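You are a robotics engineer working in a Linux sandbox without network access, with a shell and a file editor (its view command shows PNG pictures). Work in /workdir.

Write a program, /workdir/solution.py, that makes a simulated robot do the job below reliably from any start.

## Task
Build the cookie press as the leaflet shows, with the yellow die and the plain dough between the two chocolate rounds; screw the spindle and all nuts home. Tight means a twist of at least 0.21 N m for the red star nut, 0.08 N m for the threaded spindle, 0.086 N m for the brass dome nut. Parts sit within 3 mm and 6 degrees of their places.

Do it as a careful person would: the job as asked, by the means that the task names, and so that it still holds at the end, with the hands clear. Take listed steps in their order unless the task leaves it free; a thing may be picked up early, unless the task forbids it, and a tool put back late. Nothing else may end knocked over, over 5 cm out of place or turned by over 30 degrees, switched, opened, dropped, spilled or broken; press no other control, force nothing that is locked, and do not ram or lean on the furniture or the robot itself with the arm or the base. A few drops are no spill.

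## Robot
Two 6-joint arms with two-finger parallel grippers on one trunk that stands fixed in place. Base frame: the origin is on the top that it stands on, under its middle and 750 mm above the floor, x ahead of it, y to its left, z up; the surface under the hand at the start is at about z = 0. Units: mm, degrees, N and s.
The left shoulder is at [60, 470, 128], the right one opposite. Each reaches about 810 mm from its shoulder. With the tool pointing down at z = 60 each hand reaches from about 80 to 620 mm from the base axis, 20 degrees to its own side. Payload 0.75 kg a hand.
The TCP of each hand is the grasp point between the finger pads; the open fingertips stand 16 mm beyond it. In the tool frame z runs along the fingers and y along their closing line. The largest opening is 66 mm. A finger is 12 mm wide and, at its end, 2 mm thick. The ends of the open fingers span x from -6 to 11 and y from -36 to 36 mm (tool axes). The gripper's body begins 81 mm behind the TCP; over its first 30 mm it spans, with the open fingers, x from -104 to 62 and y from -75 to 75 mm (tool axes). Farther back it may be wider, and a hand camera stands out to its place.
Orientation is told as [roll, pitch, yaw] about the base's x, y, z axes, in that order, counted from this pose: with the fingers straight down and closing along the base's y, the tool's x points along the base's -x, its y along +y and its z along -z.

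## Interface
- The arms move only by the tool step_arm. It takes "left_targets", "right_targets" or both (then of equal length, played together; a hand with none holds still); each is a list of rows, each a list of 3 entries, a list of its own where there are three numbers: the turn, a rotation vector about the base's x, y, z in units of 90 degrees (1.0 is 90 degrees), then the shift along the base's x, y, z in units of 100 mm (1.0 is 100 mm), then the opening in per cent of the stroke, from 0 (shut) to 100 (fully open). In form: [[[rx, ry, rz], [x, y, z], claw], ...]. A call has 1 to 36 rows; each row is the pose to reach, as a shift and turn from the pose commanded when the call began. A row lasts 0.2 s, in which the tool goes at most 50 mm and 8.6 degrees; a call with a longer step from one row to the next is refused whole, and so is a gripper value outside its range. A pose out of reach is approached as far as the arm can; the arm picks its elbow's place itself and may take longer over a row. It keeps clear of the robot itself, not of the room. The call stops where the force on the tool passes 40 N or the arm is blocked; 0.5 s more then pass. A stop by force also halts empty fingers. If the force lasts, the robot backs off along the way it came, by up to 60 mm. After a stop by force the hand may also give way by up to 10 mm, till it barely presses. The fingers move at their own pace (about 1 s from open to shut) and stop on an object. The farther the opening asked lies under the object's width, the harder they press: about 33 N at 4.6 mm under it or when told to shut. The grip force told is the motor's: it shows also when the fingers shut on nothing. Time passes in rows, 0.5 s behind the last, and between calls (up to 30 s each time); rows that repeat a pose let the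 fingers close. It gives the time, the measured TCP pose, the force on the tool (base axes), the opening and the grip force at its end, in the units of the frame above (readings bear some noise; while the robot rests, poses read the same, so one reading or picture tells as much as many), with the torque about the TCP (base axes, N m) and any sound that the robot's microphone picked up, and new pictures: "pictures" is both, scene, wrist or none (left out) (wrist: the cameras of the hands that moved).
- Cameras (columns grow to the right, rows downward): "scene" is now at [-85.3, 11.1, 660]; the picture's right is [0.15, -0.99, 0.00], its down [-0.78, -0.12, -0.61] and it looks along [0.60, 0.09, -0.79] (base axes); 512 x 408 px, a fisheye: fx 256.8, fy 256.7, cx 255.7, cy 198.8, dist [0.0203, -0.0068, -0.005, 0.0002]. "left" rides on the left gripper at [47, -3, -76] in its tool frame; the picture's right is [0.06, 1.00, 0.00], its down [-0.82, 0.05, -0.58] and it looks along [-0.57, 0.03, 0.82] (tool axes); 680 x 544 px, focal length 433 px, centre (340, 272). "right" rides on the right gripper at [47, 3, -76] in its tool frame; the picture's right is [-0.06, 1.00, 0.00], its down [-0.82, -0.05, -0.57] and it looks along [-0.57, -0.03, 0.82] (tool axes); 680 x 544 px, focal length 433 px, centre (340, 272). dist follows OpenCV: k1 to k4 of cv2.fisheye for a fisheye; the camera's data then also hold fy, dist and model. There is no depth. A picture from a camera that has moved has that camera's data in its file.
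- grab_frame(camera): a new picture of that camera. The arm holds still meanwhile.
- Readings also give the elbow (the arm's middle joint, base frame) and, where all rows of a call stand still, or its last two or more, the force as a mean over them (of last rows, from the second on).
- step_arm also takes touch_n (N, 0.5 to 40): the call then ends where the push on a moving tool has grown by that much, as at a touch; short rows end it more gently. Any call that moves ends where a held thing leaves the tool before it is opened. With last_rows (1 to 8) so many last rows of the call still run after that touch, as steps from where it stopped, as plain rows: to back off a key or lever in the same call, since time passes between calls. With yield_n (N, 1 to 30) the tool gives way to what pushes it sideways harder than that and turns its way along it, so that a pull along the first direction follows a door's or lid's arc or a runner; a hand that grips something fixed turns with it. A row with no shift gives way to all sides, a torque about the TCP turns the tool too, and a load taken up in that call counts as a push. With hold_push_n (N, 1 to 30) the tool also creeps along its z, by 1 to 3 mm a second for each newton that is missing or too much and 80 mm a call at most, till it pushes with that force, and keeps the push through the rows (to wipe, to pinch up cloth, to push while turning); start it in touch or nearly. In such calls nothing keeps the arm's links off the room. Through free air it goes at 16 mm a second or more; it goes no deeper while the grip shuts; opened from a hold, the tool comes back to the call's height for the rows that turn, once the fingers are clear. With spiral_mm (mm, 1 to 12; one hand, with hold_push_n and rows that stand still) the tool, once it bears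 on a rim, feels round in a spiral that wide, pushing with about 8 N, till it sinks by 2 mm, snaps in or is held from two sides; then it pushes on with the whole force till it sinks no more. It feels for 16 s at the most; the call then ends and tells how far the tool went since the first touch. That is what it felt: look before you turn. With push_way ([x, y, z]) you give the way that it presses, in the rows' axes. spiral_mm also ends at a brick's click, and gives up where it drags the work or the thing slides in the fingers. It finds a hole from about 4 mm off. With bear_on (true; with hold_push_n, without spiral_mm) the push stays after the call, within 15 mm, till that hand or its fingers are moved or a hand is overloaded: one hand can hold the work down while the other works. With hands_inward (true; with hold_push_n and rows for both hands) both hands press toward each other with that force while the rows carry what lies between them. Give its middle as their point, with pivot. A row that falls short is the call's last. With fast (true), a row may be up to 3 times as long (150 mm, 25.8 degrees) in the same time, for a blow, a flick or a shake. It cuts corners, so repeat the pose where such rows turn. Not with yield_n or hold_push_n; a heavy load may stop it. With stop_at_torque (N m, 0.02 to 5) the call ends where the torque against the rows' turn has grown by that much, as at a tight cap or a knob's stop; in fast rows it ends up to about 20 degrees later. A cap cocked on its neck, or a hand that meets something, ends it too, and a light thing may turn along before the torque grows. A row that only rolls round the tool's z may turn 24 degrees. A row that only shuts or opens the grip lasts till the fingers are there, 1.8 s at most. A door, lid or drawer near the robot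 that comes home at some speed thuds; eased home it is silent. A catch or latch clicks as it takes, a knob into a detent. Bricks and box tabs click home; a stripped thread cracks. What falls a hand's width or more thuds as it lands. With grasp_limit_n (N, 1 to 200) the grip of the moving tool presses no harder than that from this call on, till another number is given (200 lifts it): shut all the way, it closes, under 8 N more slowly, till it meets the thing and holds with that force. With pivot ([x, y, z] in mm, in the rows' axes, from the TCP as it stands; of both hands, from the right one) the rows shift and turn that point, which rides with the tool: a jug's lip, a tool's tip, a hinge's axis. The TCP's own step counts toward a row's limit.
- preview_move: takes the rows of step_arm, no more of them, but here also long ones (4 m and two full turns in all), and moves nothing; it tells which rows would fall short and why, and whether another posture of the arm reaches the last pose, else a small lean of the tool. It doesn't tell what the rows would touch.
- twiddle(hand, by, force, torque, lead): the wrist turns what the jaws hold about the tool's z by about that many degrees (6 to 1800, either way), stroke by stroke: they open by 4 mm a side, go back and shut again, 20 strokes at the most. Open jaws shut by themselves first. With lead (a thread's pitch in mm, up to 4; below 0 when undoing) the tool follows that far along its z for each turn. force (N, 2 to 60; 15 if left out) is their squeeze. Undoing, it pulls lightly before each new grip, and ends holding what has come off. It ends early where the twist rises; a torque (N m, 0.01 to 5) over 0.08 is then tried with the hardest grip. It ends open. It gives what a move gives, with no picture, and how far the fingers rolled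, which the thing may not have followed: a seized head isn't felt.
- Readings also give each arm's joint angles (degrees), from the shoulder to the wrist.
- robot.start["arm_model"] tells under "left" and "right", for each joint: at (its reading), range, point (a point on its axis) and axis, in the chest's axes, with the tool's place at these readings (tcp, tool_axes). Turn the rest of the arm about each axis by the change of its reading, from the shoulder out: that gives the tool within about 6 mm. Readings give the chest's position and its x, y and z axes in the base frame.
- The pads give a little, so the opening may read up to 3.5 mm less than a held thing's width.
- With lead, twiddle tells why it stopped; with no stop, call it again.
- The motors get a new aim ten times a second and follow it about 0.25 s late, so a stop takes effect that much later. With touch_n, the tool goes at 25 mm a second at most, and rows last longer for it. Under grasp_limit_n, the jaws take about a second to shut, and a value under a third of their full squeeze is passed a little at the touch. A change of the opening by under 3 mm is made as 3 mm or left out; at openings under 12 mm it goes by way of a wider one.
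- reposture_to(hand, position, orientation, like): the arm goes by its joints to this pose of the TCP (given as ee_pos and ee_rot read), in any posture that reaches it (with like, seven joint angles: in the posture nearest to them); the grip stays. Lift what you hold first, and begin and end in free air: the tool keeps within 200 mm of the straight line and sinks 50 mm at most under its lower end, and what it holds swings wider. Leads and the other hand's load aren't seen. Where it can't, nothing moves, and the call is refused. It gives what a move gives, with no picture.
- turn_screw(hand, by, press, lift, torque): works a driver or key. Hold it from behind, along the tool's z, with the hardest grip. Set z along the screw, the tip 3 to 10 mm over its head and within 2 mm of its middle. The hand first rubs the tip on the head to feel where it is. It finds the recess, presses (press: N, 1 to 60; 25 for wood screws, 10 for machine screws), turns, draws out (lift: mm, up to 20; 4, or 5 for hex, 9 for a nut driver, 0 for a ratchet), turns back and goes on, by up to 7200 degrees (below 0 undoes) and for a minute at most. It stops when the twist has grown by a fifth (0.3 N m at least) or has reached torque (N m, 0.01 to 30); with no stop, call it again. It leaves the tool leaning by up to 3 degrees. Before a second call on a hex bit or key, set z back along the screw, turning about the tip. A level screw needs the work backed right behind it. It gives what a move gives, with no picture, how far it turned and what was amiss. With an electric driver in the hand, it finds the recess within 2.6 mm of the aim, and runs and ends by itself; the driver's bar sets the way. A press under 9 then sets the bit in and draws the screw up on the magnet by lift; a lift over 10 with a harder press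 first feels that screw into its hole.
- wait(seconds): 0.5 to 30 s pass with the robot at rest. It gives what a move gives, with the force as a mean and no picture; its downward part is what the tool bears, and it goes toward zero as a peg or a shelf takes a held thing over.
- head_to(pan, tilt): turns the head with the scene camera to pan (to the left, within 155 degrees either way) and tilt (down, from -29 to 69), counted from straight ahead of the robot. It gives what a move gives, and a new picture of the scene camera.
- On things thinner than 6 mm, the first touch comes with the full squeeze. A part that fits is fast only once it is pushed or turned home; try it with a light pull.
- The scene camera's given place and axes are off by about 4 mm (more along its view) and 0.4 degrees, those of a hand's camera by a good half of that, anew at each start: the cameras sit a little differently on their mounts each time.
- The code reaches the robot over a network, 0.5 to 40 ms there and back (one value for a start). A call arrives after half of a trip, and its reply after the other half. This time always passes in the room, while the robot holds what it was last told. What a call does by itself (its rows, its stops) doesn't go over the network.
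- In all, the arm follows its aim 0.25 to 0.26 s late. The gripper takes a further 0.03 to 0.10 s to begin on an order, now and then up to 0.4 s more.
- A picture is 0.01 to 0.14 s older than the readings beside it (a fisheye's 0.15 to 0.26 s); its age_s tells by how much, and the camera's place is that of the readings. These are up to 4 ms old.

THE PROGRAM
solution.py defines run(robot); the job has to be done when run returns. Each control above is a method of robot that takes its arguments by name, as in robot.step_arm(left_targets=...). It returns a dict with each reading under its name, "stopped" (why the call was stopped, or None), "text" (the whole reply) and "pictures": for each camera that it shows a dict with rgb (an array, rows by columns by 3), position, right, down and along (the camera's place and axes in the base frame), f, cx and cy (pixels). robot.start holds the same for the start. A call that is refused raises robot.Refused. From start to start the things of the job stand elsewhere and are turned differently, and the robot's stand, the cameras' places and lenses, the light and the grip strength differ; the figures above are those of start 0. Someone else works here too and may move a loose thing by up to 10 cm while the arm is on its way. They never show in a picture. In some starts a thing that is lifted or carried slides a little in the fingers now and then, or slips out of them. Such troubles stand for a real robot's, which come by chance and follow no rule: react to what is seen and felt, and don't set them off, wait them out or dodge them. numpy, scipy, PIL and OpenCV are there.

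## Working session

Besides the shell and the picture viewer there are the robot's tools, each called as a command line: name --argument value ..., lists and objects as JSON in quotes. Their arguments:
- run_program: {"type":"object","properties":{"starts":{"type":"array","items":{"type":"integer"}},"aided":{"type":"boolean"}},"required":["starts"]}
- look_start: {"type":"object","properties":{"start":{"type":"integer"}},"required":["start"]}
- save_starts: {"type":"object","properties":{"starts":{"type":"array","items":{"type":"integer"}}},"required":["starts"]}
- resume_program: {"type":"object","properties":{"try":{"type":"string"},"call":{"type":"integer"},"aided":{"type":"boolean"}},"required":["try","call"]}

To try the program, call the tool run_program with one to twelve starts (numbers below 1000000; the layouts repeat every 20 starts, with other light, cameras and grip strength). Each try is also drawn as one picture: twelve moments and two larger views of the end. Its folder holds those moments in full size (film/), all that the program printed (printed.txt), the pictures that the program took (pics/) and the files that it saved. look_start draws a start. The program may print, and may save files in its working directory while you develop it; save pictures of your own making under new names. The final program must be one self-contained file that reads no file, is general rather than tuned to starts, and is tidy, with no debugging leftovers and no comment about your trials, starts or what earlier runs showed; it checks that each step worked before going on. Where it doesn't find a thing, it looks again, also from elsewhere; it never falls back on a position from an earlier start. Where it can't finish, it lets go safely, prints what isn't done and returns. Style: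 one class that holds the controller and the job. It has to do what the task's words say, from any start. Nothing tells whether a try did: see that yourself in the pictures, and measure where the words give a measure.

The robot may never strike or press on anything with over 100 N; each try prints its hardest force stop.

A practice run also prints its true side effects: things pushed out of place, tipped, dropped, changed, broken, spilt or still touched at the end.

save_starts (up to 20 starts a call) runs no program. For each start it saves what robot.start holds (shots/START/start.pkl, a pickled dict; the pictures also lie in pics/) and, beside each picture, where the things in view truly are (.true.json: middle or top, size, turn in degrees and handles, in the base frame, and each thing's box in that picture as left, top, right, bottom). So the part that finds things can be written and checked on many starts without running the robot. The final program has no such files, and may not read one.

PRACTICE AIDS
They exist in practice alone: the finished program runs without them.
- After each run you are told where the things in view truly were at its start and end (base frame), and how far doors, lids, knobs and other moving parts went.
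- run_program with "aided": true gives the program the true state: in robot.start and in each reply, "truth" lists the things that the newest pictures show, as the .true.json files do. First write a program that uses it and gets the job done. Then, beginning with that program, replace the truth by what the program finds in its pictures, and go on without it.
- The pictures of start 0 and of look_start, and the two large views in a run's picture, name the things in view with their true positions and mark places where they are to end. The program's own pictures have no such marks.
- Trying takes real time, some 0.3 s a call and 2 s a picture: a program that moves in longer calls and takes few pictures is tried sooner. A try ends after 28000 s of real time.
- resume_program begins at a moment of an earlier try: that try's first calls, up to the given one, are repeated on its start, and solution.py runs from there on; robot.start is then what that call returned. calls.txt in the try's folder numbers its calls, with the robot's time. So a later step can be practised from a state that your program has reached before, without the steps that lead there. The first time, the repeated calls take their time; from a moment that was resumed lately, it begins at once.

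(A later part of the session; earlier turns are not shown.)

```bash
cd /workdir && cat src/70_handle.py
```

```text
    # ---- planning

    def stance(self, arm, tools, checks, points, fineness=0.2):
        """The cost and pose of the best of these tool poses; checks are (body, rise, way back).

        An outstretched arm is less steady, which counts by the fineness of the work.
        """
        best = np.inf, None
        for tool in tools:
            if joint_room(readings_for(arm, tool)) < 0:
                continue
            stations = [readings_for(arm, backed(moved(tool, Z * rise), back)) for _, rise, back in checks]
            room = min(map(joint_room, stations))
            cost = 3 / (room + 3) + abs(stations[0][5]) / 600 + abs(stations[0][3]) / 400 if room > 0 else np.inf
            cost += (min(stations[0][2], 0) / 40) ** 2 * fineness
            for (body, _, _), joints in zip(checks, stations):
                if cost < best[0]:
                    gap = arm_gap(arm, body, joints, points, 14)
                    cost += 1 / (gap + 0.5) if gap > 0.4 else np.inf
            if cost < best[0]:
                best = cost, tool
        return best

    def placing(self, arm, thing, grip, seats, step, points):
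        """The cost and tool pose of the best way to set a thing, held like this, on one of these seats."""
        loose = hand_body(thing.grasp.width + 8)
        loaded = hand_body(thing.grasp.width, carry(inverse(grip), thing.form.skin))
        spin, above = (fit_step(thing), step.entry + 20) if step.onto else (10, 6)
        checks = [(loose, rise, 0) for rise in np.linspace(step.fall, step.entry + 10, 3)]
        return self.stance(arm, [at @ grip for seat in seats for at in ways_round(seat, spin)],
                           checks + [(loose, step.fall, 35), (loaded, above, 0)], points, 1)

    def plan(self, thing, seats, step):
        """Chooses a thing's grasp; tells the best arm and tool poses for taking it to one of these seats, or None.

        With no seats, the thing only has to be lifted.
        """
        reaches = [(arm, self.obstacles(arm, thing)) for arm in self.arms]
        for hold in thing.grasps[:2] if step.onto else thing.grasps:
            thing.grasp, best = hold, (np.inf, None)
            wide, loose = hand_body(hold.opening), hand_body(hold.width + 8)
            limit = 0 if step.thread else 180 if hold.ceiling and not seats else 90
            for (arm, points), pitch, at in product(reaches, sorted(range(-limit, limit + 1, 10), key=abs), ways_up(thing)):
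                grip = grip_pose(hold, pitch, 0 if step.thread else 3)
                seen_end_on = thing.form.tall and abs(carry(grip, EYE)[0]) < 22
                lean = pitch if seats else abs(pitch) - angle(at[:3, 2], Z)
                cost = (lean / 45) ** 2 + abs(lean) / 100 + seen_end_on
                if cost + 0.8 > best[0] or hand_gap(loose, grip, thing.form.skin) < 0:
                    continue
                loaded = hand_body(hold.width, carry(inverse(grip), thing.form.skin))
                checks = [(wide, 0, 0), (wide, 0, 20), (wide, 0, 45), (loose, 25, 0), (loaded, LIFT, 0)]
                taking, pick = self.stance(arm, [way @ grip for way in ways_round(at, hold.step)], checks, points)
                if pick is not None:
                    setting, place = self.placing(arm, thing, grip, seats, step, points) if seats else (0, None)
                    best = cheapest([best, (cost + taking + setting, Record(arm=arm, at=at, pick=pick, place=place))])
                    dbg("  option", arm.hand, hold.opening, pitch, round(taking, 2), round(setting, 2), readings_for(arm, pick).round(), place is not None and readings_for(arm, place).round())
            if best[1]:
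                thing.at = best[1].at
                return best[1]
        return None

    def blocker(self, thing):
        """A loose part that can be lifted, and that keeps the hands from a thing."""
        for other in self.things.values():
            at = other.at
            if other.grasp and portable(other) and not other.parent and 0 < norm((at - thing.at)[:3, 3]) < 170:
                self.put(other, NOWHERE)
                freed = self.plan(thing, [], TABLE)
                self.put(other, at)
                if freed and self.plan(other, [], TABLE):
                    return other
        raise Setback(f"the {thing.name} cannot be gripped")

    def meetings(self, arm, stand):
        """Ways for the other hand to take the load on to a stand: cost, the giver's tool pose and the taker's grip."""
        thing, other, giver = arm.load, self.partner(arm), hand_points(arm.width)
        hold, around = thing.grasp, (self.obstacles(arm), self.obstacles(other, thing))
        grips = [way @ grip_pose(hold, pitch) for way in ways_round(pose(), hold.step) for pitch in (-25, 0, 25)]
        gaps = [hand_gap(hand_body(hold.width), arm.hold @ grip, giver) for grip in grips]
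        grips = [grip for grip, gap in zip(grips, gaps)
                 if gap > max(1, 0.8 * max(gaps)) and self.placing(other, thing, grip, *stand, around[0])[0] < 3]
        checks = [(hand_body(OPEN), 0, back) for back in (0, 45)]
        loaded = [(hand_body(OPEN, carry(arm.hold, thing.form.skin)), 0, 0)]
        for station in self.dice.uniform((180, -150, 120, -180, -90, -180), (380, 150, 350, 180, 90, 180), (2000, 6)):
            giving, tool = self.stance(arm, [tool_pose(station[:3], *station[3:])], loaded + checks, around[0])
            if tool is not None:
                taking, take = self.stance(other, [tool @ arm.hold @ grip for grip in grips], checks, around[1])
                if take is not None:
                    yield giving + taking + station[2] / 200, tool, inverse(tool @ arm.hold) @ take

    # ---- handling

    def grip(self, arm, thing, tool):
        """Goes to a thing, looks at it once more and shuts the fingers on it."""
        arm.opening, grip = thing.grasp.opening, inverse(thing.at) @ tool
        self.travel(arm, backed(tool, 45))
        level = abs(angle(thing.at[:3, 2], Z) - resting_tilt(thing.form, thing.at)) < 1.5 and not self.partner(arm).load
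        slack = [0.4, 0.1, 0.1] if level else [1, 2, 2]
        if not self.track(thing, self.look(arm), [1.5, 1.5, *slack, 2], [5, 5, *slack, 6]):
            raise Setback(f"the {thing.name} is no longer there")
        self.glide(arm, backed(thing.at @ grip, 24))
        self.close_on(arm, thing, thing.at @ grip)

    def close_on(self, arm, thing, tool):
        """Feels the open fingers forward to a pose and shuts them on a thing."""
        hold, tip = thing.grasp, Z * 13
        if self.feel(arm, tool, tip, 8, tool[:3, 2]) > 2:
            raise Setback(f"something is in the way to the {thing.name}")
        self.settle(arm, tool, tip)
        self.set_fingers(arm, 0, 8 if hold.soft else 2, grasp_limit_n=hold.force)
        dbg("gripped", thing.name, arm.width, self.reply[arm.hand + "_finger_force"])
        if not -4.5 - 5 * hold.soft < arm.width - hold.width < 2.5:
            raise Setback(f"the grip on the {thing.name} failed")
        arm.strain, arm.pressed = np.zeros(6), 0.0
        arm.load, arm.hold = thing, inverse(arm.tool) @ thing.at
        arm.hold[1, 3] -= carry(inverse(arm.tool) @ tool, tip)[1]

    def let_go(self, arm, gap=8, back=35):
        self.relax(arm)
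        thing, arm.load = arm.load, None
        self.set_fingers(arm, thing.grasp.width + gap)
        if arm.width < arm.opening - 3:  # the fingertips are wedged in a bore
            dbg("WEDGED", arm.width)
            self.set_fingers(arm, arm.width - 3)
        self.glide(arm, backed(arm.tool, back), 12)

    def seat_of(self, step):
        return self.things[step.onto].at @ step.place

    def root_of(self, step):
        """The loose thing that bears a step's seat."""
        root = self.things[step.onto or step.part]
        while root.parent:
            root = self.things[root.parent]
        return root

    def seat_for(self, thing, step):
        """A part's seat, turned as the part is."""
        return spun(self.seat_of(step), heading((inverse(self.seat_of(step)) @ thing.at)[:3, 0]))

    def within(self, thing, step, height, tilt):
        """Whether a part is in line with its seat, at most so high above it and so tilted."""
        local = inverse(self.seat_of(step)) @ thing.at
        dbg("within", step.part, local[:3, 3], round(angle(local[:3, 2], Z), 1))
        return norm(local[:2, 3]) < step.play and -3.5 < local[2, 3] < height and angle(local[:3, 2], Z) < tilt

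    def aim(self, arm, seat, like):
        """The tool pose, turned about like the given one, at which the load is on a seat."""
        spin = heading((inverse(seat) @ like @ arm.hold)[:3, 0])
        if fit_step(arm.load) == 180:
            spin -= wrap(spin, 180)
        return spun(seat, spin) @ inverse(arm.hold)

    def sight(self, arm, step, hover):
        """Looks past the load at what it is to go onto, from both sides, and at the load itself."""
        target, load = self.things[step.onto], arm.load
        mouth = carry(self.seat_of(step), Z * step.entry)
        rim = carry(target.at, target.form.edges[:, :3])
        rim = rim[(np.abs(rim[:, 2] - mouth[2]) < 2) & (norm(rim - mouth) < load.form.radius + 12)]
        rim = np.vstack([rim[::2], rim[::4] - Z * min(step.entry, 70)])
        body, points = hand_body(arm.width, carry(arm.hold, load.form.skin)), self.obstacles(arm)
        view, views = self.look(arm)[0], []
        self.measure_load(arm, [view])
        mount = inverse(arm.tool) @ view.camera
        nod = hover @ pose(rotation=turn(Y * max(angle(hover[:3, 0], Z) - 130, 0)))  # a low camera has to look down
        for side in (1, -1):
            options = []
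            for aside, ahead, rise in product((12, 25, 45), (-60, -40, -20, 0, 15, 30), (0, 25, 60, 110)):
                tool = moved(nod, side * aside * hover[:3, 1] + ahead * np.cross(hover[:3, 1], Z) + Z * rise)
                joints = readings_for(arm, tool)
                if joint_room(joints) > 0 and arm_gap(arm, body, joints, points) > 7:
                    view.camera = tool @ mount
                    seen = in_sight(view, rim, [(load.form, tool @ arm.hold)]).mean()
                    options.append((norm([aside - 25, ahead, rise]) / 200 - seen, tool))
                    dbg_skip("  sight", aside, ahead, rise, seen)
            self.travel(arm, cheapest(options + [(1, hover)])[1])
            views += self.look(arm)
            self.measure_load(arm, views[-1:])
            hide(views[-1], load.form, load.at)
        self.put(load, NOWHERE)
        seen = [self.track_upright(thing, views) for thing in [self.root_of(step)] + [target] * bool(target.parent)]
        self.note(self.reply)
        if not any(seen):
            raise Setback(f"the {target.name} is no longer there")

    def enter(self, arm, step, tool):
        """Lines the load up with its seat and feels it in."""
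        self.travel(arm, moved(tool, Z * (step.entry + 20)))
        for _ in range(3):
            self.sight(arm, step, moved(tool, Z * (step.entry + 14)))
            planned, tool, tip = tool, self.aim(arm, self.seat_of(step), tool), arm.hold[:3, 3]
            if norm(offset(tool, planned) * [1, 1, 1, 2, 2, 0]) > 10:
                tool = self.placing(arm, arm.load, inverse(arm.hold), [self.seat_of(step)], step, self.obstacles(arm))[1]
                dbg("replanned", tool is not None)
            if tool is None:
                raise Setback(f"the {step.part} has slid in the fingers")
            self.travel(arm, moved(tool, Z * (step.entry + 14)))
            self.feel(arm, moved(tool, Z * (step.entry + 4)), tip, 5)
            self.settle(arm, moved(tool, Z * (step.entry + 4)), tip)
            self.feel(arm, moved(tool, Z * (step.entry - 2.5)), tip, FINE_STRIDE)
            depth = min(ENTERED, step.entry - step.fall)
            depth -= self.work_down(arm, moved(tool, Z * (step.entry - depth)), tip)
            dbg("entered", step.part, round(depth, 1), offset(arm.tool @ pose(tip), tool @ pose(tip)))
            if depth > step.bite:
                return
            self.relax(arm)
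            self.glide(arm, moved(arm.tool, Z * (depth + 12)), 10)
        raise Setback(f"the {step.part} does not go in")

    def lower(self, arm, step):
        """Takes an entered load down to its thread, or as far as the hand goes."""
        tool, tip = moved(self.aim(arm, self.seat_of(step), arm.tool), Z * step.fall), arm.hold[:3, 3]
        if step.thread:
            self.feel(arm, tool, tip, 3, press=3, steer=False)
        elif step.entry - step.fall > ENTERED:
            for _ in range(3):
                left = self.work_down(arm, tool, tip)
                if left < 4:
                    break
                self.relax(arm)
                self.feel(arm, moved(tool, Z * (left + 4)), tip, 3, Z)
            else:
                raise Setback(f"the {step.part} sticks on its way down")
        if not step.thread and step.entry - step.fall < 15:
            self.centre(arm, step)
        dbg("lowered", step.part, offset(arm.tool @ pose(tip), tool @ pose(tip)))

    def centre(self, arm, step):
        """Shifts the lowered load onto the axis of the whole stack, so that the parts' play does not add up."""
        self.relax(arm)
        tool = self.aim(arm, self.root_of(step).at, arm.tool)
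        self.trim(arm, tool, arm.hold[:3, 3], (0.4, 0.45, 0.5, 0.6, 0.8))

    def work_down(self, arm, tool, tip):
        """Presses the load lightly down to a pose, stirring it where it sticks; tells how far is left."""
        for radius in (0, 1.5, 2.5, 3.5):
            if radius:
                self.stir(arm, tip, radius)
            left = self.feel(arm, tool, tip, 7, press=4 + 1.5 * radius, steer=False)
            if left < 2:
                break
        return left

    def bring(self, thing, step):
        """Takes a thing to its seat, by way of a stand or the table where one grip won't do."""
        root = self.root_of(step)
        for attempt in range(4):
            plan = self.plan(thing, [self.seat_of(step)], step)
            if plan:
                break
            self.hand_on(root if attempt == 1 and portable(root) else thing)
        else:
            raise Setback(f"no grip takes the {thing.name} to its place")
        entered = self.within(thing, step, step.entry - 3, 8)
        self.grip(plan.arm, thing, plan.pick)
        if not entered:
            self.lift(plan.arm)
            self.enter(plan.arm, step, plan.place)
        self.lower(plan.arm, step)
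        return plan.arm

    def lift(self, arm):
        self.glide(arm, moved(arm.tool, Z * LIFT), 14)

    def draw_out(self, arm):
        """Raises the load straight up until it is clear of all else; tells whether it came."""
        body, points = hand_body(arm.width, carry(arm.hold, arm.load.form.skin)), self.obstacles(arm)
        rises = [rise for rise in range(0, 170, 5) if hand_gap(body, moved(arm.tool, Z * rise), points) < 2]
        return not rises or self.feel(arm, moved(arm.tool, Z * (max(rises) + 12)), arm.hold[:3, 3], 5, Z, press=6) < 5

    def hand_on(self, thing):
        """Sets a thing aside where it can be gripped better: upright, lying if it is tall, or by way of both hands."""
        stands = self.stands_for(thing)[:1 + thing.form.tall]
        plan = next(filter(None, (self.plan(thing, *stand) for stand in stands + [([], TABLE)])), None)
        if not plan:
            self.hand_on(self.blocker(thing))
            return
        self.grip(plan.arm, thing, plan.pick)
        self.lift(plan.arm)
        arm = self.pass_over(plan.arm, stands[0]) if plan.place is None else plan.arm
        self.put_down(arm, stands)
        self.locate(thing, self.look(arm))

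    def pass_over(self, arm, stand):
        """Turns the load over by passing it to the other hand; tells that arm."""
        thing, other = arm.load, self.partner(arm)
        thing.grasp = thing.grasps[0]
        _, tool, grip = cheapest(self.meetings(arm, stand), f"the {thing.name} cannot be turned over")
        dbg("PASS", thing.name, round(_, 2), tool[:3, 3], readings_for(arm, tool).round(), readings_for(other, tool @ arm.hold @ grip).round())
        self.travel(arm, tool)
        self.measure_load(arm, self.look(arm))
        self.grip(other, thing, thing.at @ grip)
        self.let_go(arm, OPEN)
        return other

    def stands_for(self, thing):
        """For each way that a thing rests, the handiest first, seats to leave it on and the way onto them."""
        places, tilts = self.free_places(thing), thing.form.tilts
        stands = [([laid(thing.form, place, heading(SHOULDER["left"] - place) + way, tilt) for place in places], TABLE)
                  for way in (0, 180) for tilt in tilts]
        return [([self.seat_of(STAND)], STAND)] + stands[1::len(tilts)] if thing.name == STAND.part else stands

    def put_down(self, arm, stands):
        """Leaves the load on the first of these stands that the hand can set it on."""
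        thing, grip = arm.load, inverse(arm.hold)
        self.park(self.partner(arm))
        for seats, step in stands:
            place = self.placing(arm, thing, grip, seats, step, self.obstacles(arm))[1]
            if place is not None:
                break
        else:
            raise Setback(f"there is no place to put the {thing.name} down")
        if step is STAND:
            self.enter(arm, step, place)
            self.lower(arm, step)
        else:
            self.travel(arm, moved(place, Z * 20))
            self.measure_load(arm, self.look(arm))
            self.feel(arm, self.aim(arm, place @ inverse(grip), place), arm.hold[:3, 3], 5)
        self.let_go(arm)

    def free_places(self, thing):
        """A few clear places on the table, as near as may be to both arms."""
        places, points = grid(range(110, 400, 15), range(-150, 200, 15), [0]), self.obstacles(self.arms[0], thing)
        room = np.array([(norm((points - place)[:, :2]) - 0.25 * points[:, 2]).min() for place in places])
        reach = np.max([norm(places - SHOULDER[hand]) + 40 * SIDE[hand] for hand in HANDS], 0)
        places = places[np.argsort(reach - 8 * np.minimum(room, thing.form.radius + 25))[:40]]
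        costs = np.zeros(len(places))
        for arm, pitch in zip(self.arms, (0, -25)):  # the left hand does the screwing
            grip = grip_pose(thing.grasps[0], pitch)
            checks = [(hand_body(OPEN), 0, 0), (hand_body(OPEN), LIFT, 0),
                      (hand_body(OPEN, carry(inverse(grip), thing.form.skin)), 9, 0)]
            costs += [min(9, self.stance(arm, [at @ grip for at in ways_round(pose(place), 45)], checks, points)[0])
                      for place in places]
        return places[np.argsort(costs)[:3]]

    def inspect(self, thing, views=(), guesses=()):
        """Two views that show a thing about where it is thought or guessed to be, or None."""
        views = list(views)
        for count in (2, 3, 4):
            while len(views) < count:
                views += self.look_at(middle_of(thing.form, thing.at), views, thing)
            if self.track(thing, views[-2:], [1.5, 1.5, 1.5, 1.5, 1.5, 10], [3, 3, 5, 6, 6, 20], guesses):
                return views[-2:]
        return None

    def locate(self, thing, views=(), guesses=()):
        """Finds a loose thing again; guesses are poses on the way to its seat."""
        views = known(thing) and (guesses or not thing.fallen) and self.inspect(thing, views, guesses)
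        if views and guesses:
            return
        score, at = at_rest(views, thing.form, thing.at, self.others(thing)) if views else (0, None)
        dbg("locate", thing.name, round(score, 2))
        if score > 0.75 * thing.form.clarity:
            self.put(thing, at)
        else:
            self.hunt(thing)

    def review(self, thing):
        """Sees that a thing and its loose neighbours lie where they did, and finds those that don't."""
        middle = middle_of(thing.form, thing.at)
        views = self.look_at(middle, (), thing, (280, 340))
        for other in self.things.values():
            form, at, others = other.form, other.at, self.others(other)
            if other.parent or norm(middle_of(form, at) - middle) > 160 or visible_edges(views[0], form, at, others).share < 0.6:
                continue
            dbg("  review", other.name, round(evidence(views, form, fit(views, form, at, at, [2, 2, 0.3, 0.1, 0.1, 2], others), others) / form.clarity, 2))
            if evidence(views, form, fit(views, form, at, at, [2, 2, 0.3, 0.1, 0.1, 2], others), others) < 0.55 * form.clarity:
                self.locate(other)
```

```bash
cd /workdir && cat src/50_arms.py src/80_job.py src/90_run.py
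```

```text
# -------------------------------------------------------------- controller

# Tool poses of the left arm (place; roll, pitch, yaw), mirrored for the right one.
CALIBRATION_POSES = (
    ((360, 160, 270), 0, -10, -40), ((420, 140, 310), -30, -10, -30), ((390, 140, 360), -20, -10, 40),
    ((400, 300, 380), -30, 20, 30), ((240, 410, 380), -30, -10, 40), ((300, 340, 340), -20, -50, 10),
    ((190, 190, 320), 30, -50, -30), ((150, 180, 285), -40, -10, -10), ((150, 260, 290), -40, 0, 60),
    ((280, 420, 200), -40, -10, 30))
SURVEY_POSES = (
    ((270, 530, 230), 0, 15, 0), ((420, 500, 230), 0, 10, 0), ((410, 340, 250), 0, 10, 0),
    ((330, 330, 250), 0, 15, 0), ((220, 330, 260), 0, 15, 0), ((140, 160, 260), -15, 15, 0),
    ((250, 140, 260), -10, 15, 0), ((350, 140, 260), -15, 15, 0))
PARKING_POSE = ((250, 400, 270), 0, 0, 0)
EYE, GAZE = np.array([47.0, 0, -76]), unit(np.array([-0.42, 0, 0.91]))
WORK_SPOT = np.array([165.0, 56, 0])
POST_REACH = 475.0
TRAIL_LENGTH = 160.0
LIFT = 50.0
ENTERED = 6.0
FINE_STRIDE = 2.2
ROLL_STEP = 24.0
NOWHERE = pose(-Z * 1e3)


class Failure(Exception):
    """The job cannot be finished."""


class Setback(Failure):
    """A step did not work this time."""


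def cheapest(options, failure="no way to do it"):
    """The option whose first entry is least."""
    best = min(options, key=lambda option: option[0], default=None)
    if best is None:
        raise Setback(failure)
    return best


def known(thing):
    return thing.at[2, 3] > -100


def portable(thing):
    return thing.name != FOOTING.part


def toppled(thing):
    return portable(thing) and angle(thing.at[:3, 2], Z) > 5


def ways_up(thing):
    """A thing's pose; for a reversible one that lies, also with its ends swapped."""
    swapped = thing.at @ pose(Z * thing.form.height, DOWN)
    return [thing.at, swapped] if thing.form.reversible and thing.at[2, 2] < 0.5 else [thing.at]


def ways_round(at, step):
    """A part's pose, spun to each of the ways that it can be gripped."""
    if abs(at[2, 2]) < 0.5:
        return [spun(at, heading(at[2, :2]) + spin) for spin in (0, 180)]
    return [spun(at, spin) for spin in range(0, 360, step)]


def fit_step(thing):
    """The turn between the ways that a part can be fitted."""
    return 180 if thing.form.repeat == 180 else 10


def misplacement(base):
    """How far a pose of the base is from one where both arms can work on it."""
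    posts = carry(base, [X * POST_X, -X * POST_X])
    return max(norm((base[:3, 3] - WORK_SPOT) * [0.5, 1, 0]), norm((posts - SHOULDER["left"])[:, :2]).max() - POST_REACH)


def trail(base, x, way):
    """The base's pose after each 10 mm that its collar at x is dragged along a way."""
    collar = base @ pose(X * x)
    for _ in range(33):
        yield collar @ pose(-X * x)
        collar = moved(collar, 10 * way, turn(np.degrees(10 / TRAIL_LENGTH) * np.sign(x) * np.cross(collar[:3, 0], way)))


def righted(tool, axis, tip):
    """A tool pose, turned about a point of it part of the way back to pointing along an axis."""
    tilt = unit(np.cross(tool[:3, 2], axis)) * 0.4 * max(angle(tool[:3, 2], axis) - 0.5, 0)
    return moved(tool @ pose(tip), rotation=turn(tilt)) @ pose(-tip)


def sided(arm, place, roll, pitch, yaw):
    side = SIDE[arm.hand]
    return tool_pose(np.multiply(place, [1, side, 1]), roll * side, pitch, yaw * side)


def paced(hand, path, speed):
    """Rows along a dense joint path that speed up and slow down gently; speed is in mm a row."""
    tools = [chain(hand, joints)[0] for joints in path]
    steps = np.array([offset(b, a) for a, b in zip(tools, tools[1:])])
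    costs = np.max([norm(steps[:, :3]), norm(steps[:, 3:]) * 5.8, np.abs(np.diff(path, axis=0)).max(1) * 3.5], 0)
    costs = np.r_[0, np.cumsum(costs + 1e-9)]
    for count in range(1, 1000):
        ramp = np.arange(1, count + 1)
        profile = np.minimum(np.minimum(ramp, ramp[::-1]) * 14.0 - 6.0, speed)
        if profile.sum() >= costs[-1]:
            break
    marks = np.cumsum(profile) / profile.sum() * costs[-1]
    return list(np.transpose([np.interp(marks, costs, column) for column in np.transpose(path)]))


class CookiePress:
    """The controller and the job."""

    def __init__(self, robot):
        self.robot = robot
        self.troubles = Setback, robot.Refused
        self.dice = np.random.default_rng(0)
        self.arms = [Record(hand=hand, errors=np.zeros(24), cast=np.ones(3), lead=np.zeros(6), strain=np.zeros(6),
                            pressed=0.0, opening=OPEN, load=None, parked=True) for hand in HANDS]
        self.things = {}
        self.fixtures = robot_points()
        self.note(robot.start)

    # ---- moving

    def note(self, reply):
        """Takes the arms' state from a reply."""
        for arm in self.arms:
            arm.reading = tool_pose(reply[arm.hand + "_ee_pos"], *reply[arm.hand + "_ee_rot"])
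            arm.joints = joints_for(arm.hand, arm.reading)
            arm.tool = true_chain(arm, arm.joints)[0]
            arm.width = reply[arm.hand + "_gripper_width"]
            if arm.load:
                self.put(arm.load, arm.tool @ arm.hold)
                if "left the tool" in (reply.get("stopped") or ""):
                    arm.load.fallen, arm.load = True, None
        self.reply = reply

    def play(self, *moves, leading=True, **options):
        """Plays joint rows, given as (arm, rows), as a rule leading each joint by its friction."""
        for first in range(0, max(len(rows) for _, rows in moves), 36):
            count = min(36, max(len(rows) for _, rows in moves) - first)
            targets, orders = {}, []
            for arm, rows in moves:
                origin = commanded(arm.hand, arm.joints + arm.lead)
                before, lead, targets[arm.hand + "_targets"] = arm.joints, arm.lead, []
                for index in range(first, first + count):
                    joints = rows[min(index, len(rows) - 1)]
                    lead = next_lead(lead, leading * (joints - before), friction_play(arm.hand, joints), count < 3)
                    step = offset(commanded(arm.hand, joints + lead), origin)
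                    targets[arm.hand + "_targets"].append(
                        [(step[3:] / 90).tolist(), (step[:3] / 100).tolist(), 100 * arm.opening / OPEN])
                    before = joints
                orders.append((arm, arm.joints, before, lead))
            self.note(self.robot.step_arm(**targets, **options))
            for arm, start, goal, lead in orders:
                lag, limit = goal + lead - arm.joints, friction_play(arm.hand, goal)
                if self.reply["stopped"]:
                    arm.lead, arm.strain = np.zeros((2, 6))
                else:
                    sliding = (count < 3) & ((arm.joints - start) * np.sign(lead) > 0.2)
                    arm.lead = np.where(sliding, lead, np.clip(lag, -limit, limit))
                    arm.strain = arm.strain + lag - arm.lead
            if self.reply["stopped"]:
                raise Setback(self.reply["stopped"])

    def sweep(self, arm, stations, speed=42.0):
        """Rows that take the arm's joints through these stations."""
        stations, arm.pressed = [arm.joints] + list(stations), 0.0
        return [row for a, b in zip(stations, stations[1:]) for row in paced(arm.hand, np.linspace(a, b, 25), speed)]

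    def glide(self, arm, tool, speed=20.0):
        """Moves the tool along a straight line, as far as the arm reaches."""
        path = [readings_for(arm, blend(arm.tool, tool, share)) for share in np.linspace(0.1, 1, 10)]
        path = list(takewhile(lambda joints: joint_room(joints) > -9, path))
        arm.pressed = 0.0
        if path:
            self.play((arm, paced(arm.hand, [arm.joints] + path, speed)))

    def nudge(self, arm, tool, tip, advance=(0, 0, 0)):
        """One small step that brings a point of the tool, above all, toward its aim, and then on by advance.

        The big joints stick and jump, so the wrist stands in for small moves of theirs.
        """
        weights = np.array([1, 1, 0.5, 1.3, 1.3, 1.5])
        miss = (0.65 * offset(tool @ pose(tip), arm.tool @ pose(tip)) + np.r_[advance, 0, 0, 0]) * weights
        rates, options = tip_rates(arm, tip) * weights[:, None], []
        for big in product((0, 1), repeat=3):
            used = rates * (big + (1, 1, 1))
            step = np.linalg.solve(used.T @ used + 0.01 * np.eye(6), used.T @ miss)
            jumps = JOINT_JUMPS * np.where(step * arm.lead > 0, 0.4, 1)
            options.append((norm(used @ step - miss) ** 2 + ((used * jumps) ** 2).sum(), step))
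        self.play((arm, [arm.joints + cheapest(options)[1]] * 2))

    def settle(self, arm, tool, tip):
        """Corrects the tool until a point of it is near its aim."""
        for tolerance in np.arange(0.6, 1.5, 0.06):
            miss = offset(tool @ pose(tip), arm.tool @ pose(tip))
            dbg("  settle", miss)
            if norm(miss[:2]) < tolerance and abs(miss[2]) < 0.6 + tolerance and norm(miss[3:]) < 0.3 + tolerance:
                return
            self.nudge(arm, tool, tip)

    def feel(self, arm, tool, tip, stride, way=-Z, press=4.0, steer=True):
        """Steps along a way toward a pose until the tool trails its aim by `press`; tells how far is left.

        Without steering, the tool is free to follow sideways whatever guides it.
        """
        def left():
            return (carry(tool, tip) - carry(arm.tool, tip)) @ way

        while arm.pressed < press and left() > 1 and norm(np.array(self.reply[arm.hand + "_ft_force"])) < 30:
            before = left()
            step = min(0.85 * before + 0.3, stride)
            arm.strain *= arm.pressed > 0
            if steer:
                self.nudge(arm, moved(tool, -way * before), tip, way * step)
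            else:
                ahead = righted(moved(arm.tool, way * step), tool[:3, 2], tip)
                self.play((arm, [readings_for(arm, ahead)] * 2), leading=False)
            if stride <= FINE_STRIDE:
                self.trim(arm, tool, tip, (0.6, 0.8, 1.0))
            arm.pressed = max(0.0, arm.pressed + step - 1.4 * (before - left()) - 0.4)
            dbg("  feel", offset(tool @ pose(tip), arm.tool @ pose(tip)), round(arm.pressed, 1), self.reply[arm.hand + "_ft_force"], arm.width)
        return left()

    def trim(self, arm, tool, tip, tolerances):
        """Brings a point of the tool over its aim by the wrist alone, so that the big joints stay ready to go on."""
        for tolerance in tolerances:
            miss = offset(tool @ pose(tip), arm.tool @ pose(tip))[[0, 1, 5]]
            dbg("  trim", miss)
            if norm(miss[:2]) < tolerance:
                return
            self.play((arm, wrist_rows(arm, tip, [np.clip(0.8 * miss, -2, 2)] * 2)), leading=False)

    def stir(self, arm, tip, radius):
        """Swings a point of the tool once round a circle by the wrist, wriggling it and pressing on as before."""
        ring, before = circle(radius, 10, self.dice.uniform(0, 360)), carry(arm.tool, tip)
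        shifts = at_height(np.vstack([ring, ring[0], [0, 0]]), 0.7 * radius * np.tile([1, 0, -1, 0], 3))
        self.play((arm, wrist_rows(arm, tip, shifts)))
        arm.pressed = max(0.0, arm.pressed + (carry(arm.tool, tip) - before)[2])
        dbg("  stir", radius, carry(arm.tool, tip) - before)

    def relax(self, arm):
        """Takes back what the arm was told beyond where it got to."""
        count = 1 + int(norm(arm.strain * JOINT_LEVERS) / 20)
        share = arm.strain / count
        for _ in range(count if arm.pressed else 0):
            arm.lead = arm.lead + share
            self.play((arm, [arm.joints]))
        arm.strain, arm.pressed = np.zeros(6), 0.0

    def set_fingers(self, arm, opening, rows=2, **options):
        arm.opening = min(opening, OPEN)
        self.play((arm, [arm.joints] * rows), **options)

    def move_both(self, station):
        self.play(*[(arm, self.sweep(arm, [joints_for(arm.hand, sided(arm, *station))])) for arm in self.arms])

    def partner(self, arm):
        return self.arms[arm is self.arms[0]]

    def obstacles(self, arm, spared=None):
        """Points on all that this arm has to keep clear of; the other hand will be parked unless both are at work."""
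        other = self.partner(arm)
        spared = [thing.name for root in (spared, arm.load) if root for thing in self.family(root)]
        if other.load or not (arm.parked or other.parked):
            hand = carry(other.tool, hand_points(other.width))
        else:
            hand = carry(sided(other, *PARKING_POSE), hand_body(OPEN).corners)
        return np.vstack([self.fixtures, hand] + [carry(thing.at, thing.form.skin[::2])
                                                  for thing in self.things.values() if thing.name not in spared])

    def travel(self, arm, tool, alone=True):
        """Takes the tool to a pose round all obstacles, as a rule with an idle other arm out of the way."""
        if alone:
            self.park(self.partner(arm))
        arm.parked = False
        load = carry(arm.hold, arm.load.form.skin) if arm.load else None
        body, points = hand_body(max(arm.width, arm.opening), load), self.obstacles(arm)
        goal = readings_for(arm, tool)
        if joint_room(goal) < -6:
            raise Setback("out of reach")
        for margin in (18, 10, 5):
            stations = route(arm, body, goal, points, margin, self.dice)
            if stations is not None:
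                dbg("travel", arm.hand, margin, len(stations), goal.round())
                break
        else:
            raise Setback("no free way for the arm")
        self.play((arm, self.sweep(arm, stations, 6 + 2 * margin)))
        if self.reply[arm.hand + "_ft_force"][2] > 11:
            self.glide(arm, moved(arm.tool, Z * LIFT))
            raise Setback("the hand has come down on something")

    def park(self, arm):
        """Takes an arm out of the way, unless it holds something."""
        if not (arm.parked or arm.load):
            self.travel(arm, sided(arm, *PARKING_POSE), alone=False)
            arm.parked = True

    # ---- the job

    def build(self):
        """Does the whole job, or as much of it as can be done, and clears the hands."""
        jobs = [(self.fit_part, step) for step in LEAFLET]
        for index in (1, 0):  # the dish may lie in the base's way until it is fitted
            jobs.insert(index, (self.fetch_base, FOOTING))
        try:
            self.survey()
            while jobs:
                dbg_state(self, ([k for k, x in enumerate(LEAFLET) if x is jobs[0][1]] + [-1])[0])
                self.persist(*jobs[0])
                del jobs[0]
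            print("The cookie press is built.")
        except (Failure, self.robot.Refused) as trouble:
            print(f"Gave up: {trouble}. Not in place: {', '.join(step.part for _, step in jobs if step.onto)}.")
        finally:
            dbg_state(self, "end")
            self.withdraw()

    def withdraw(self):
        """Frees and parks the hands; a load that finds no stand is lowered where it is until it rests."""
        for attempt in range(4):
            try:
                for arm in self.arms:
                    if arm.load and attempt > 1:
                        self.feel(arm, moved(arm.tool, -Z * lowest(arm.load.form, arm.load.at)), arm.hold[:3, 3], 5)
                        self.let_go(arm)
                self.free_hands()
                for arm in self.arms:
                    self.park(arm)
                return
            except self.troubles as trouble:
                print(f"The hands are not yet clear: {trouble}.")

    def fetch_base(self, step):
        """Drags the base, stroke by stroke, to where both arms can work on it."""
        base = self.things[step.part]
        for _ in range(6):
            dbg("base", base.at[:3, 3], heading(base.at[:3, 0]), misplacement(base.at))
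            if misplacement(base.at) < 14:
                return
            strokes = [stroke for stroke in self.strokes(base) if misplacement(stroke[-1]) < misplacement(base.at) - 6]
            if not strokes and misplacement(base.at) < 50:
                return
            _, arm, tool, shift, end = cheapest(strokes, "the base cannot be dragged")
            dbg("stroke", round(_), arm.hand, readings_for(arm, tool).round(), shift, end[:3, 3], heading(end[:3, 0]))
            self.grip(arm, base, tool)
            start = arm.tool
            self.feel(arm, moved(start, shift), Z * 8, 12, unit(shift), press=70)
            end = moved(end, (offset(arm.tool, start)[:3] - shift) * [1, 1, 0])
            self.let_go(arm, 24, 70)
            self.put(base, end)
            self.hunt(base)
        raise Setback("the base does not come to the work spot")

    def strokes(self, base):
        """The ways to drag the base by a collar, along the line that the fingers close on.

        Each is a cost, an arm, the tool's first pose, its shift and the base's last pose.
        """
        hand, slab = hand_body(base.grasp.width + 20), hand_body(0, base.form.skin)
        slab.limits = slab.limits[-1:]
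        around = [self.obstacles(arm, base) for arm in self.arms]
        for x, veer in product((POST_X, -POST_X), range(-72, 73, 8)):
            way = turn(Z * veer) @ unit((WORK_SPOT - base.at[:3, 3]) * [1, 1, 0])
            poses = list(trail(base.at, x, way))
            gaps = np.array([hand_gap(slab, at, around[0], 10) for at in poses])
            scrapes = np.maximum.accumulate(np.minimum(gaps[0] + np.arange(len(poses)), 10) - gaps)
            costs = [misplacement(at) for at in poses] + scrapes + scrapes ** 2 / 4
            for (arm, points), pitch, skew in product(zip(self.arms, around), (-54, -62, -70), (-102, -90, -78, 78, 90, 102)):
                tool = pose(carry(base.at, X * x), turn(Z * (heading(way) + skew))) @ grip_pose(base.grasp, pitch)
                risk = 0.0
                for index in range(costs.argmin() + 1):
                    tools = [backed(moved(tool, 10 * index * way), back) for back in (0, 35, 70)]
                    stations = [readings_for(arm, at) for at in tools]
                    room = min(map(joint_room, stations))
                    gap = room > 0 and min(*(3 * hand_gap(hand, inverse(poses[index]) @ at, base.form.skin) for at in tools),
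                                           *(arm_gap(arm, hand, joints, points) for joints in stations))
                    if gap < 7:
                        break
                    risk = max(risk, 20 / (room + 3) + 80 / gap + abs(abs(skew) - 90) / 5)
                    if index > 1:
                        yield costs[index] + risk, arm, tool, 10 * index * way, poses[index]

    def persist(self, action, step, in_doubt=False):
        """Tries a step again and again, sorting things out in between."""
        for _ in range(6):
            try:
                if not (in_doubt and self.recover(step)):
                    action(step)
                return
            except self.troubles as setback:
                dbg("SETBACK", step.part, setback)
                trouble, in_doubt = setback, True
        raise Failure(trouble)

    def recover(self, step):
        """Frees the hands and finds a step's things again; tells whether the step is done after all."""
        self.free_hands()
        root = self.root_of(step)
        self.locate(root)
        if toppled(root):
            with suppress(Failure):  # the part may be hidden under it
                self.verify(step)
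            self.hand_on(root)
        return step.onto and self.verify(step)

    def verify(self, step):
        """Finds a step's part again and sees to what was fitted in it before; tells whether it is in its place."""
        thing = self.things[step.part]
        seat, thing.parent = self.seat_for(thing, step), None
        near = norm((thing.at - seat)[:2, 3]) < 40
        self.locate(thing, (), [moved(seat, Z * rise) for rise in np.arange(0, step.entry, 9) if near])
        for earlier in takewhile(lambda other: other is not step, LEAFLET):
            if earlier.onto == step.part:
                self.persist(self.fit_part, earlier, in_doubt=True)
        return self.accept(thing, step)

    def free_hands(self):
        for arm in sorted(self.arms, key=lambda arm: bool(arm.load)):
            self.relax(arm)
            if arm.load and self.draw_out(arm):
                self.put_down(arm, sorted(self.stands_for(arm.load), key=lambda stand: stand[1] is STAND))
            elif arm.load:
                self.let_go(arm)
            elif arm.opening < OPEN and not arm.parked:
                self.set_fingers(arm, arm.width + 8)
                if hand_gap(hand_body(OPEN), arm.tool, self.obstacles(arm)) < 5:
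                    self.glide(arm, backed(arm.tool, 35), 12)

    def accept(self, thing, step):
        """Counts a part as fitted if it is on its seat, and tight if it has to be; tells whether it is."""
        if self.within(thing, step, 3.5, 12 if thing.grasp.soft else 6) and (thing.tight or not step.thread):
            thing.parent = step.onto
        return thing.parent is not None

    def fit_part(self, step):
        thing = self.things[step.part]
        if toppled(self.root_of(step)):
            raise Setback(f"the {step.onto} is not upright")
        if step.fall and self.within(thing, step, step.fall, 30):
            arm = self.coax(thing, step)
        else:
            self.review(thing)
            arm = self.bring(thing, step)
            if step.thread:
                self.screw(arm, step)
            self.let_go(arm)
        self.put(thing, self.seat_for(thing, step))
        if not (self.inspect(thing, self.look(arm)) and self.accept(thing, step)):
            raise Setback(f"the {thing.name} is not on its seat")

    def coax(self, thing, step):
        """Rubs the shut fingertips on the high side of a part that has stuck on its way down."""
        top = thing.form.skin[thing.form.skin[:, 2] > thing.form.height - 0.5]
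        top = top[np.abs(norm(top[:, :2]) - min(thing.form.radius, 30)) < 2]
        spot = max(carry(thing.at, top * [0.85, 0.85, 1]), key=lambda point: point[2])
        tools = [tool_pose(spot, 0, pitch, yaw) @ pose(-Z * 16) for pitch in (0, -20, -40) for yaw in range(0, 360, 15)]
        checks = [(hand_body(0), rise, 0) for rise in (0, 30)]
        _, tool, arm = cheapest((*self.stance(arm, tools, checks, self.obstacles(arm, thing)), arm) for arm in self.arms)
        if tool is None:
            raise Setback(f"the {thing.name} is stuck out of reach")
        arm.opening = 0
        self.travel(arm, moved(tool, Z * 30))
        self.feel(arm, moved(tool, -Z * 4), Z * 16, 4, press=2)
        for radius in (3, 5):
            self.stir(arm, Z * 16, radius)
        self.relax(arm)
        self.glide(arm, moved(tool, Z * 30), 10)
        return arm

    def screw(self, arm, step):
        """Screws the held part on, stroke by stroke, until the twist beyond its free running is ample."""
        dbg_state(self, step.part)
        thing, (pitch, tight) = arm.load, step.thread
        low, high = self.roll_limit(arm, -4), self.roll_limit(arm, 4)
        if high - low < 150:
            raise Setback(f"there is no room to turn the {thing.name}")
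        self.relax(arm)
        ample = 1.5 * tight + 0.07
        stride = min(ROLL_STEP, 65 * ample)
        twists, places, share = [], [carry(arm.tool, Z * 13)], 1.0
        for _ in range(int((step.entry / pitch + 2) * 360 / stride)):
            if arm.joints[5] > high - 5:
                self.regrip(arm, step, np.mean(places[-10:], 0), low)
            twists.append(self.wind(arm, np.clip(stride * (1.1 - share), 3, min(stride, high - arm.joints[5])), pitch))
            places.append(carry(arm.tool, Z * 13))
            share = (twists[-1] - np.clip(np.median(twists), 0.05, 0.18)) / ample
            if share > 1:
                thing.tight = self.within(thing, step, 5, 8)
                dbg_tight(self, arm, step)
                return
        raise Setback(f"the {thing.name} does not get tight")

    def roll_limit(self, arm, stride):
        """The farthest that the wrist can roll this way."""
        joints, body = arm.joints.copy(), hand_body(OPEN)
        while joints[5] * np.sign(stride) < JOINT_HIGH[5] - 5 and arm_gap(arm, body, joints, self.fixtures) > 20:
            joints[5] += stride
        return joints[5]

    def wind(self, arm, degrees, pitch):
        """Turns the load along its thread, pressing lightly and giving way sideways; tells the twist felt."""
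        give = (self.reply[arm.hand + "_ft_force"] - Z * 2) * [0.06, 0.06, 0.12]
        tool = righted(moved(arm.tool, give - Z * pitch * degrees / 360), -Z, Z * 13)
        self.play((arm, [readings_for(arm, spun(tool, degrees))]), leading=False, fast=True)
        dbg_roll(self, arm)
        if abs(arm.width - arm.load.grasp.width) > 5:
            arm.load = None
            raise Setback("the fingers have come off the part")
        return self.reply[arm.hand + "_ft_torque"][2]

    def regrip(self, arm, step, place, limit):
        """Lets a part on its thread go, rolls the wrist back above it and takes hold of it again."""
        thing, hold = arm.load, arm.load.grasp
        height = max(thing.at[2, 3], self.seat_of(step)[2, 3]) + grip_pose(hold, 0)[2, 3]
        tool = pose(np.r_[place[:2], height], swing(arm.tool[:3, 2], -Z) @ arm.tool[:3, :3])
        tool = spun(tool, -hold.step * ((arm.joints[5] - limit) // hold.step))
        self.let_go(arm, 18, 22)
        self.play((arm, np.linspace(arm.joints, readings_for(arm, backed(tool, 22)), 16)[1:]), fast=True)
        self.close_on(arm, thing, tool)



def run(robot):
    CookiePress(robot).build()
```

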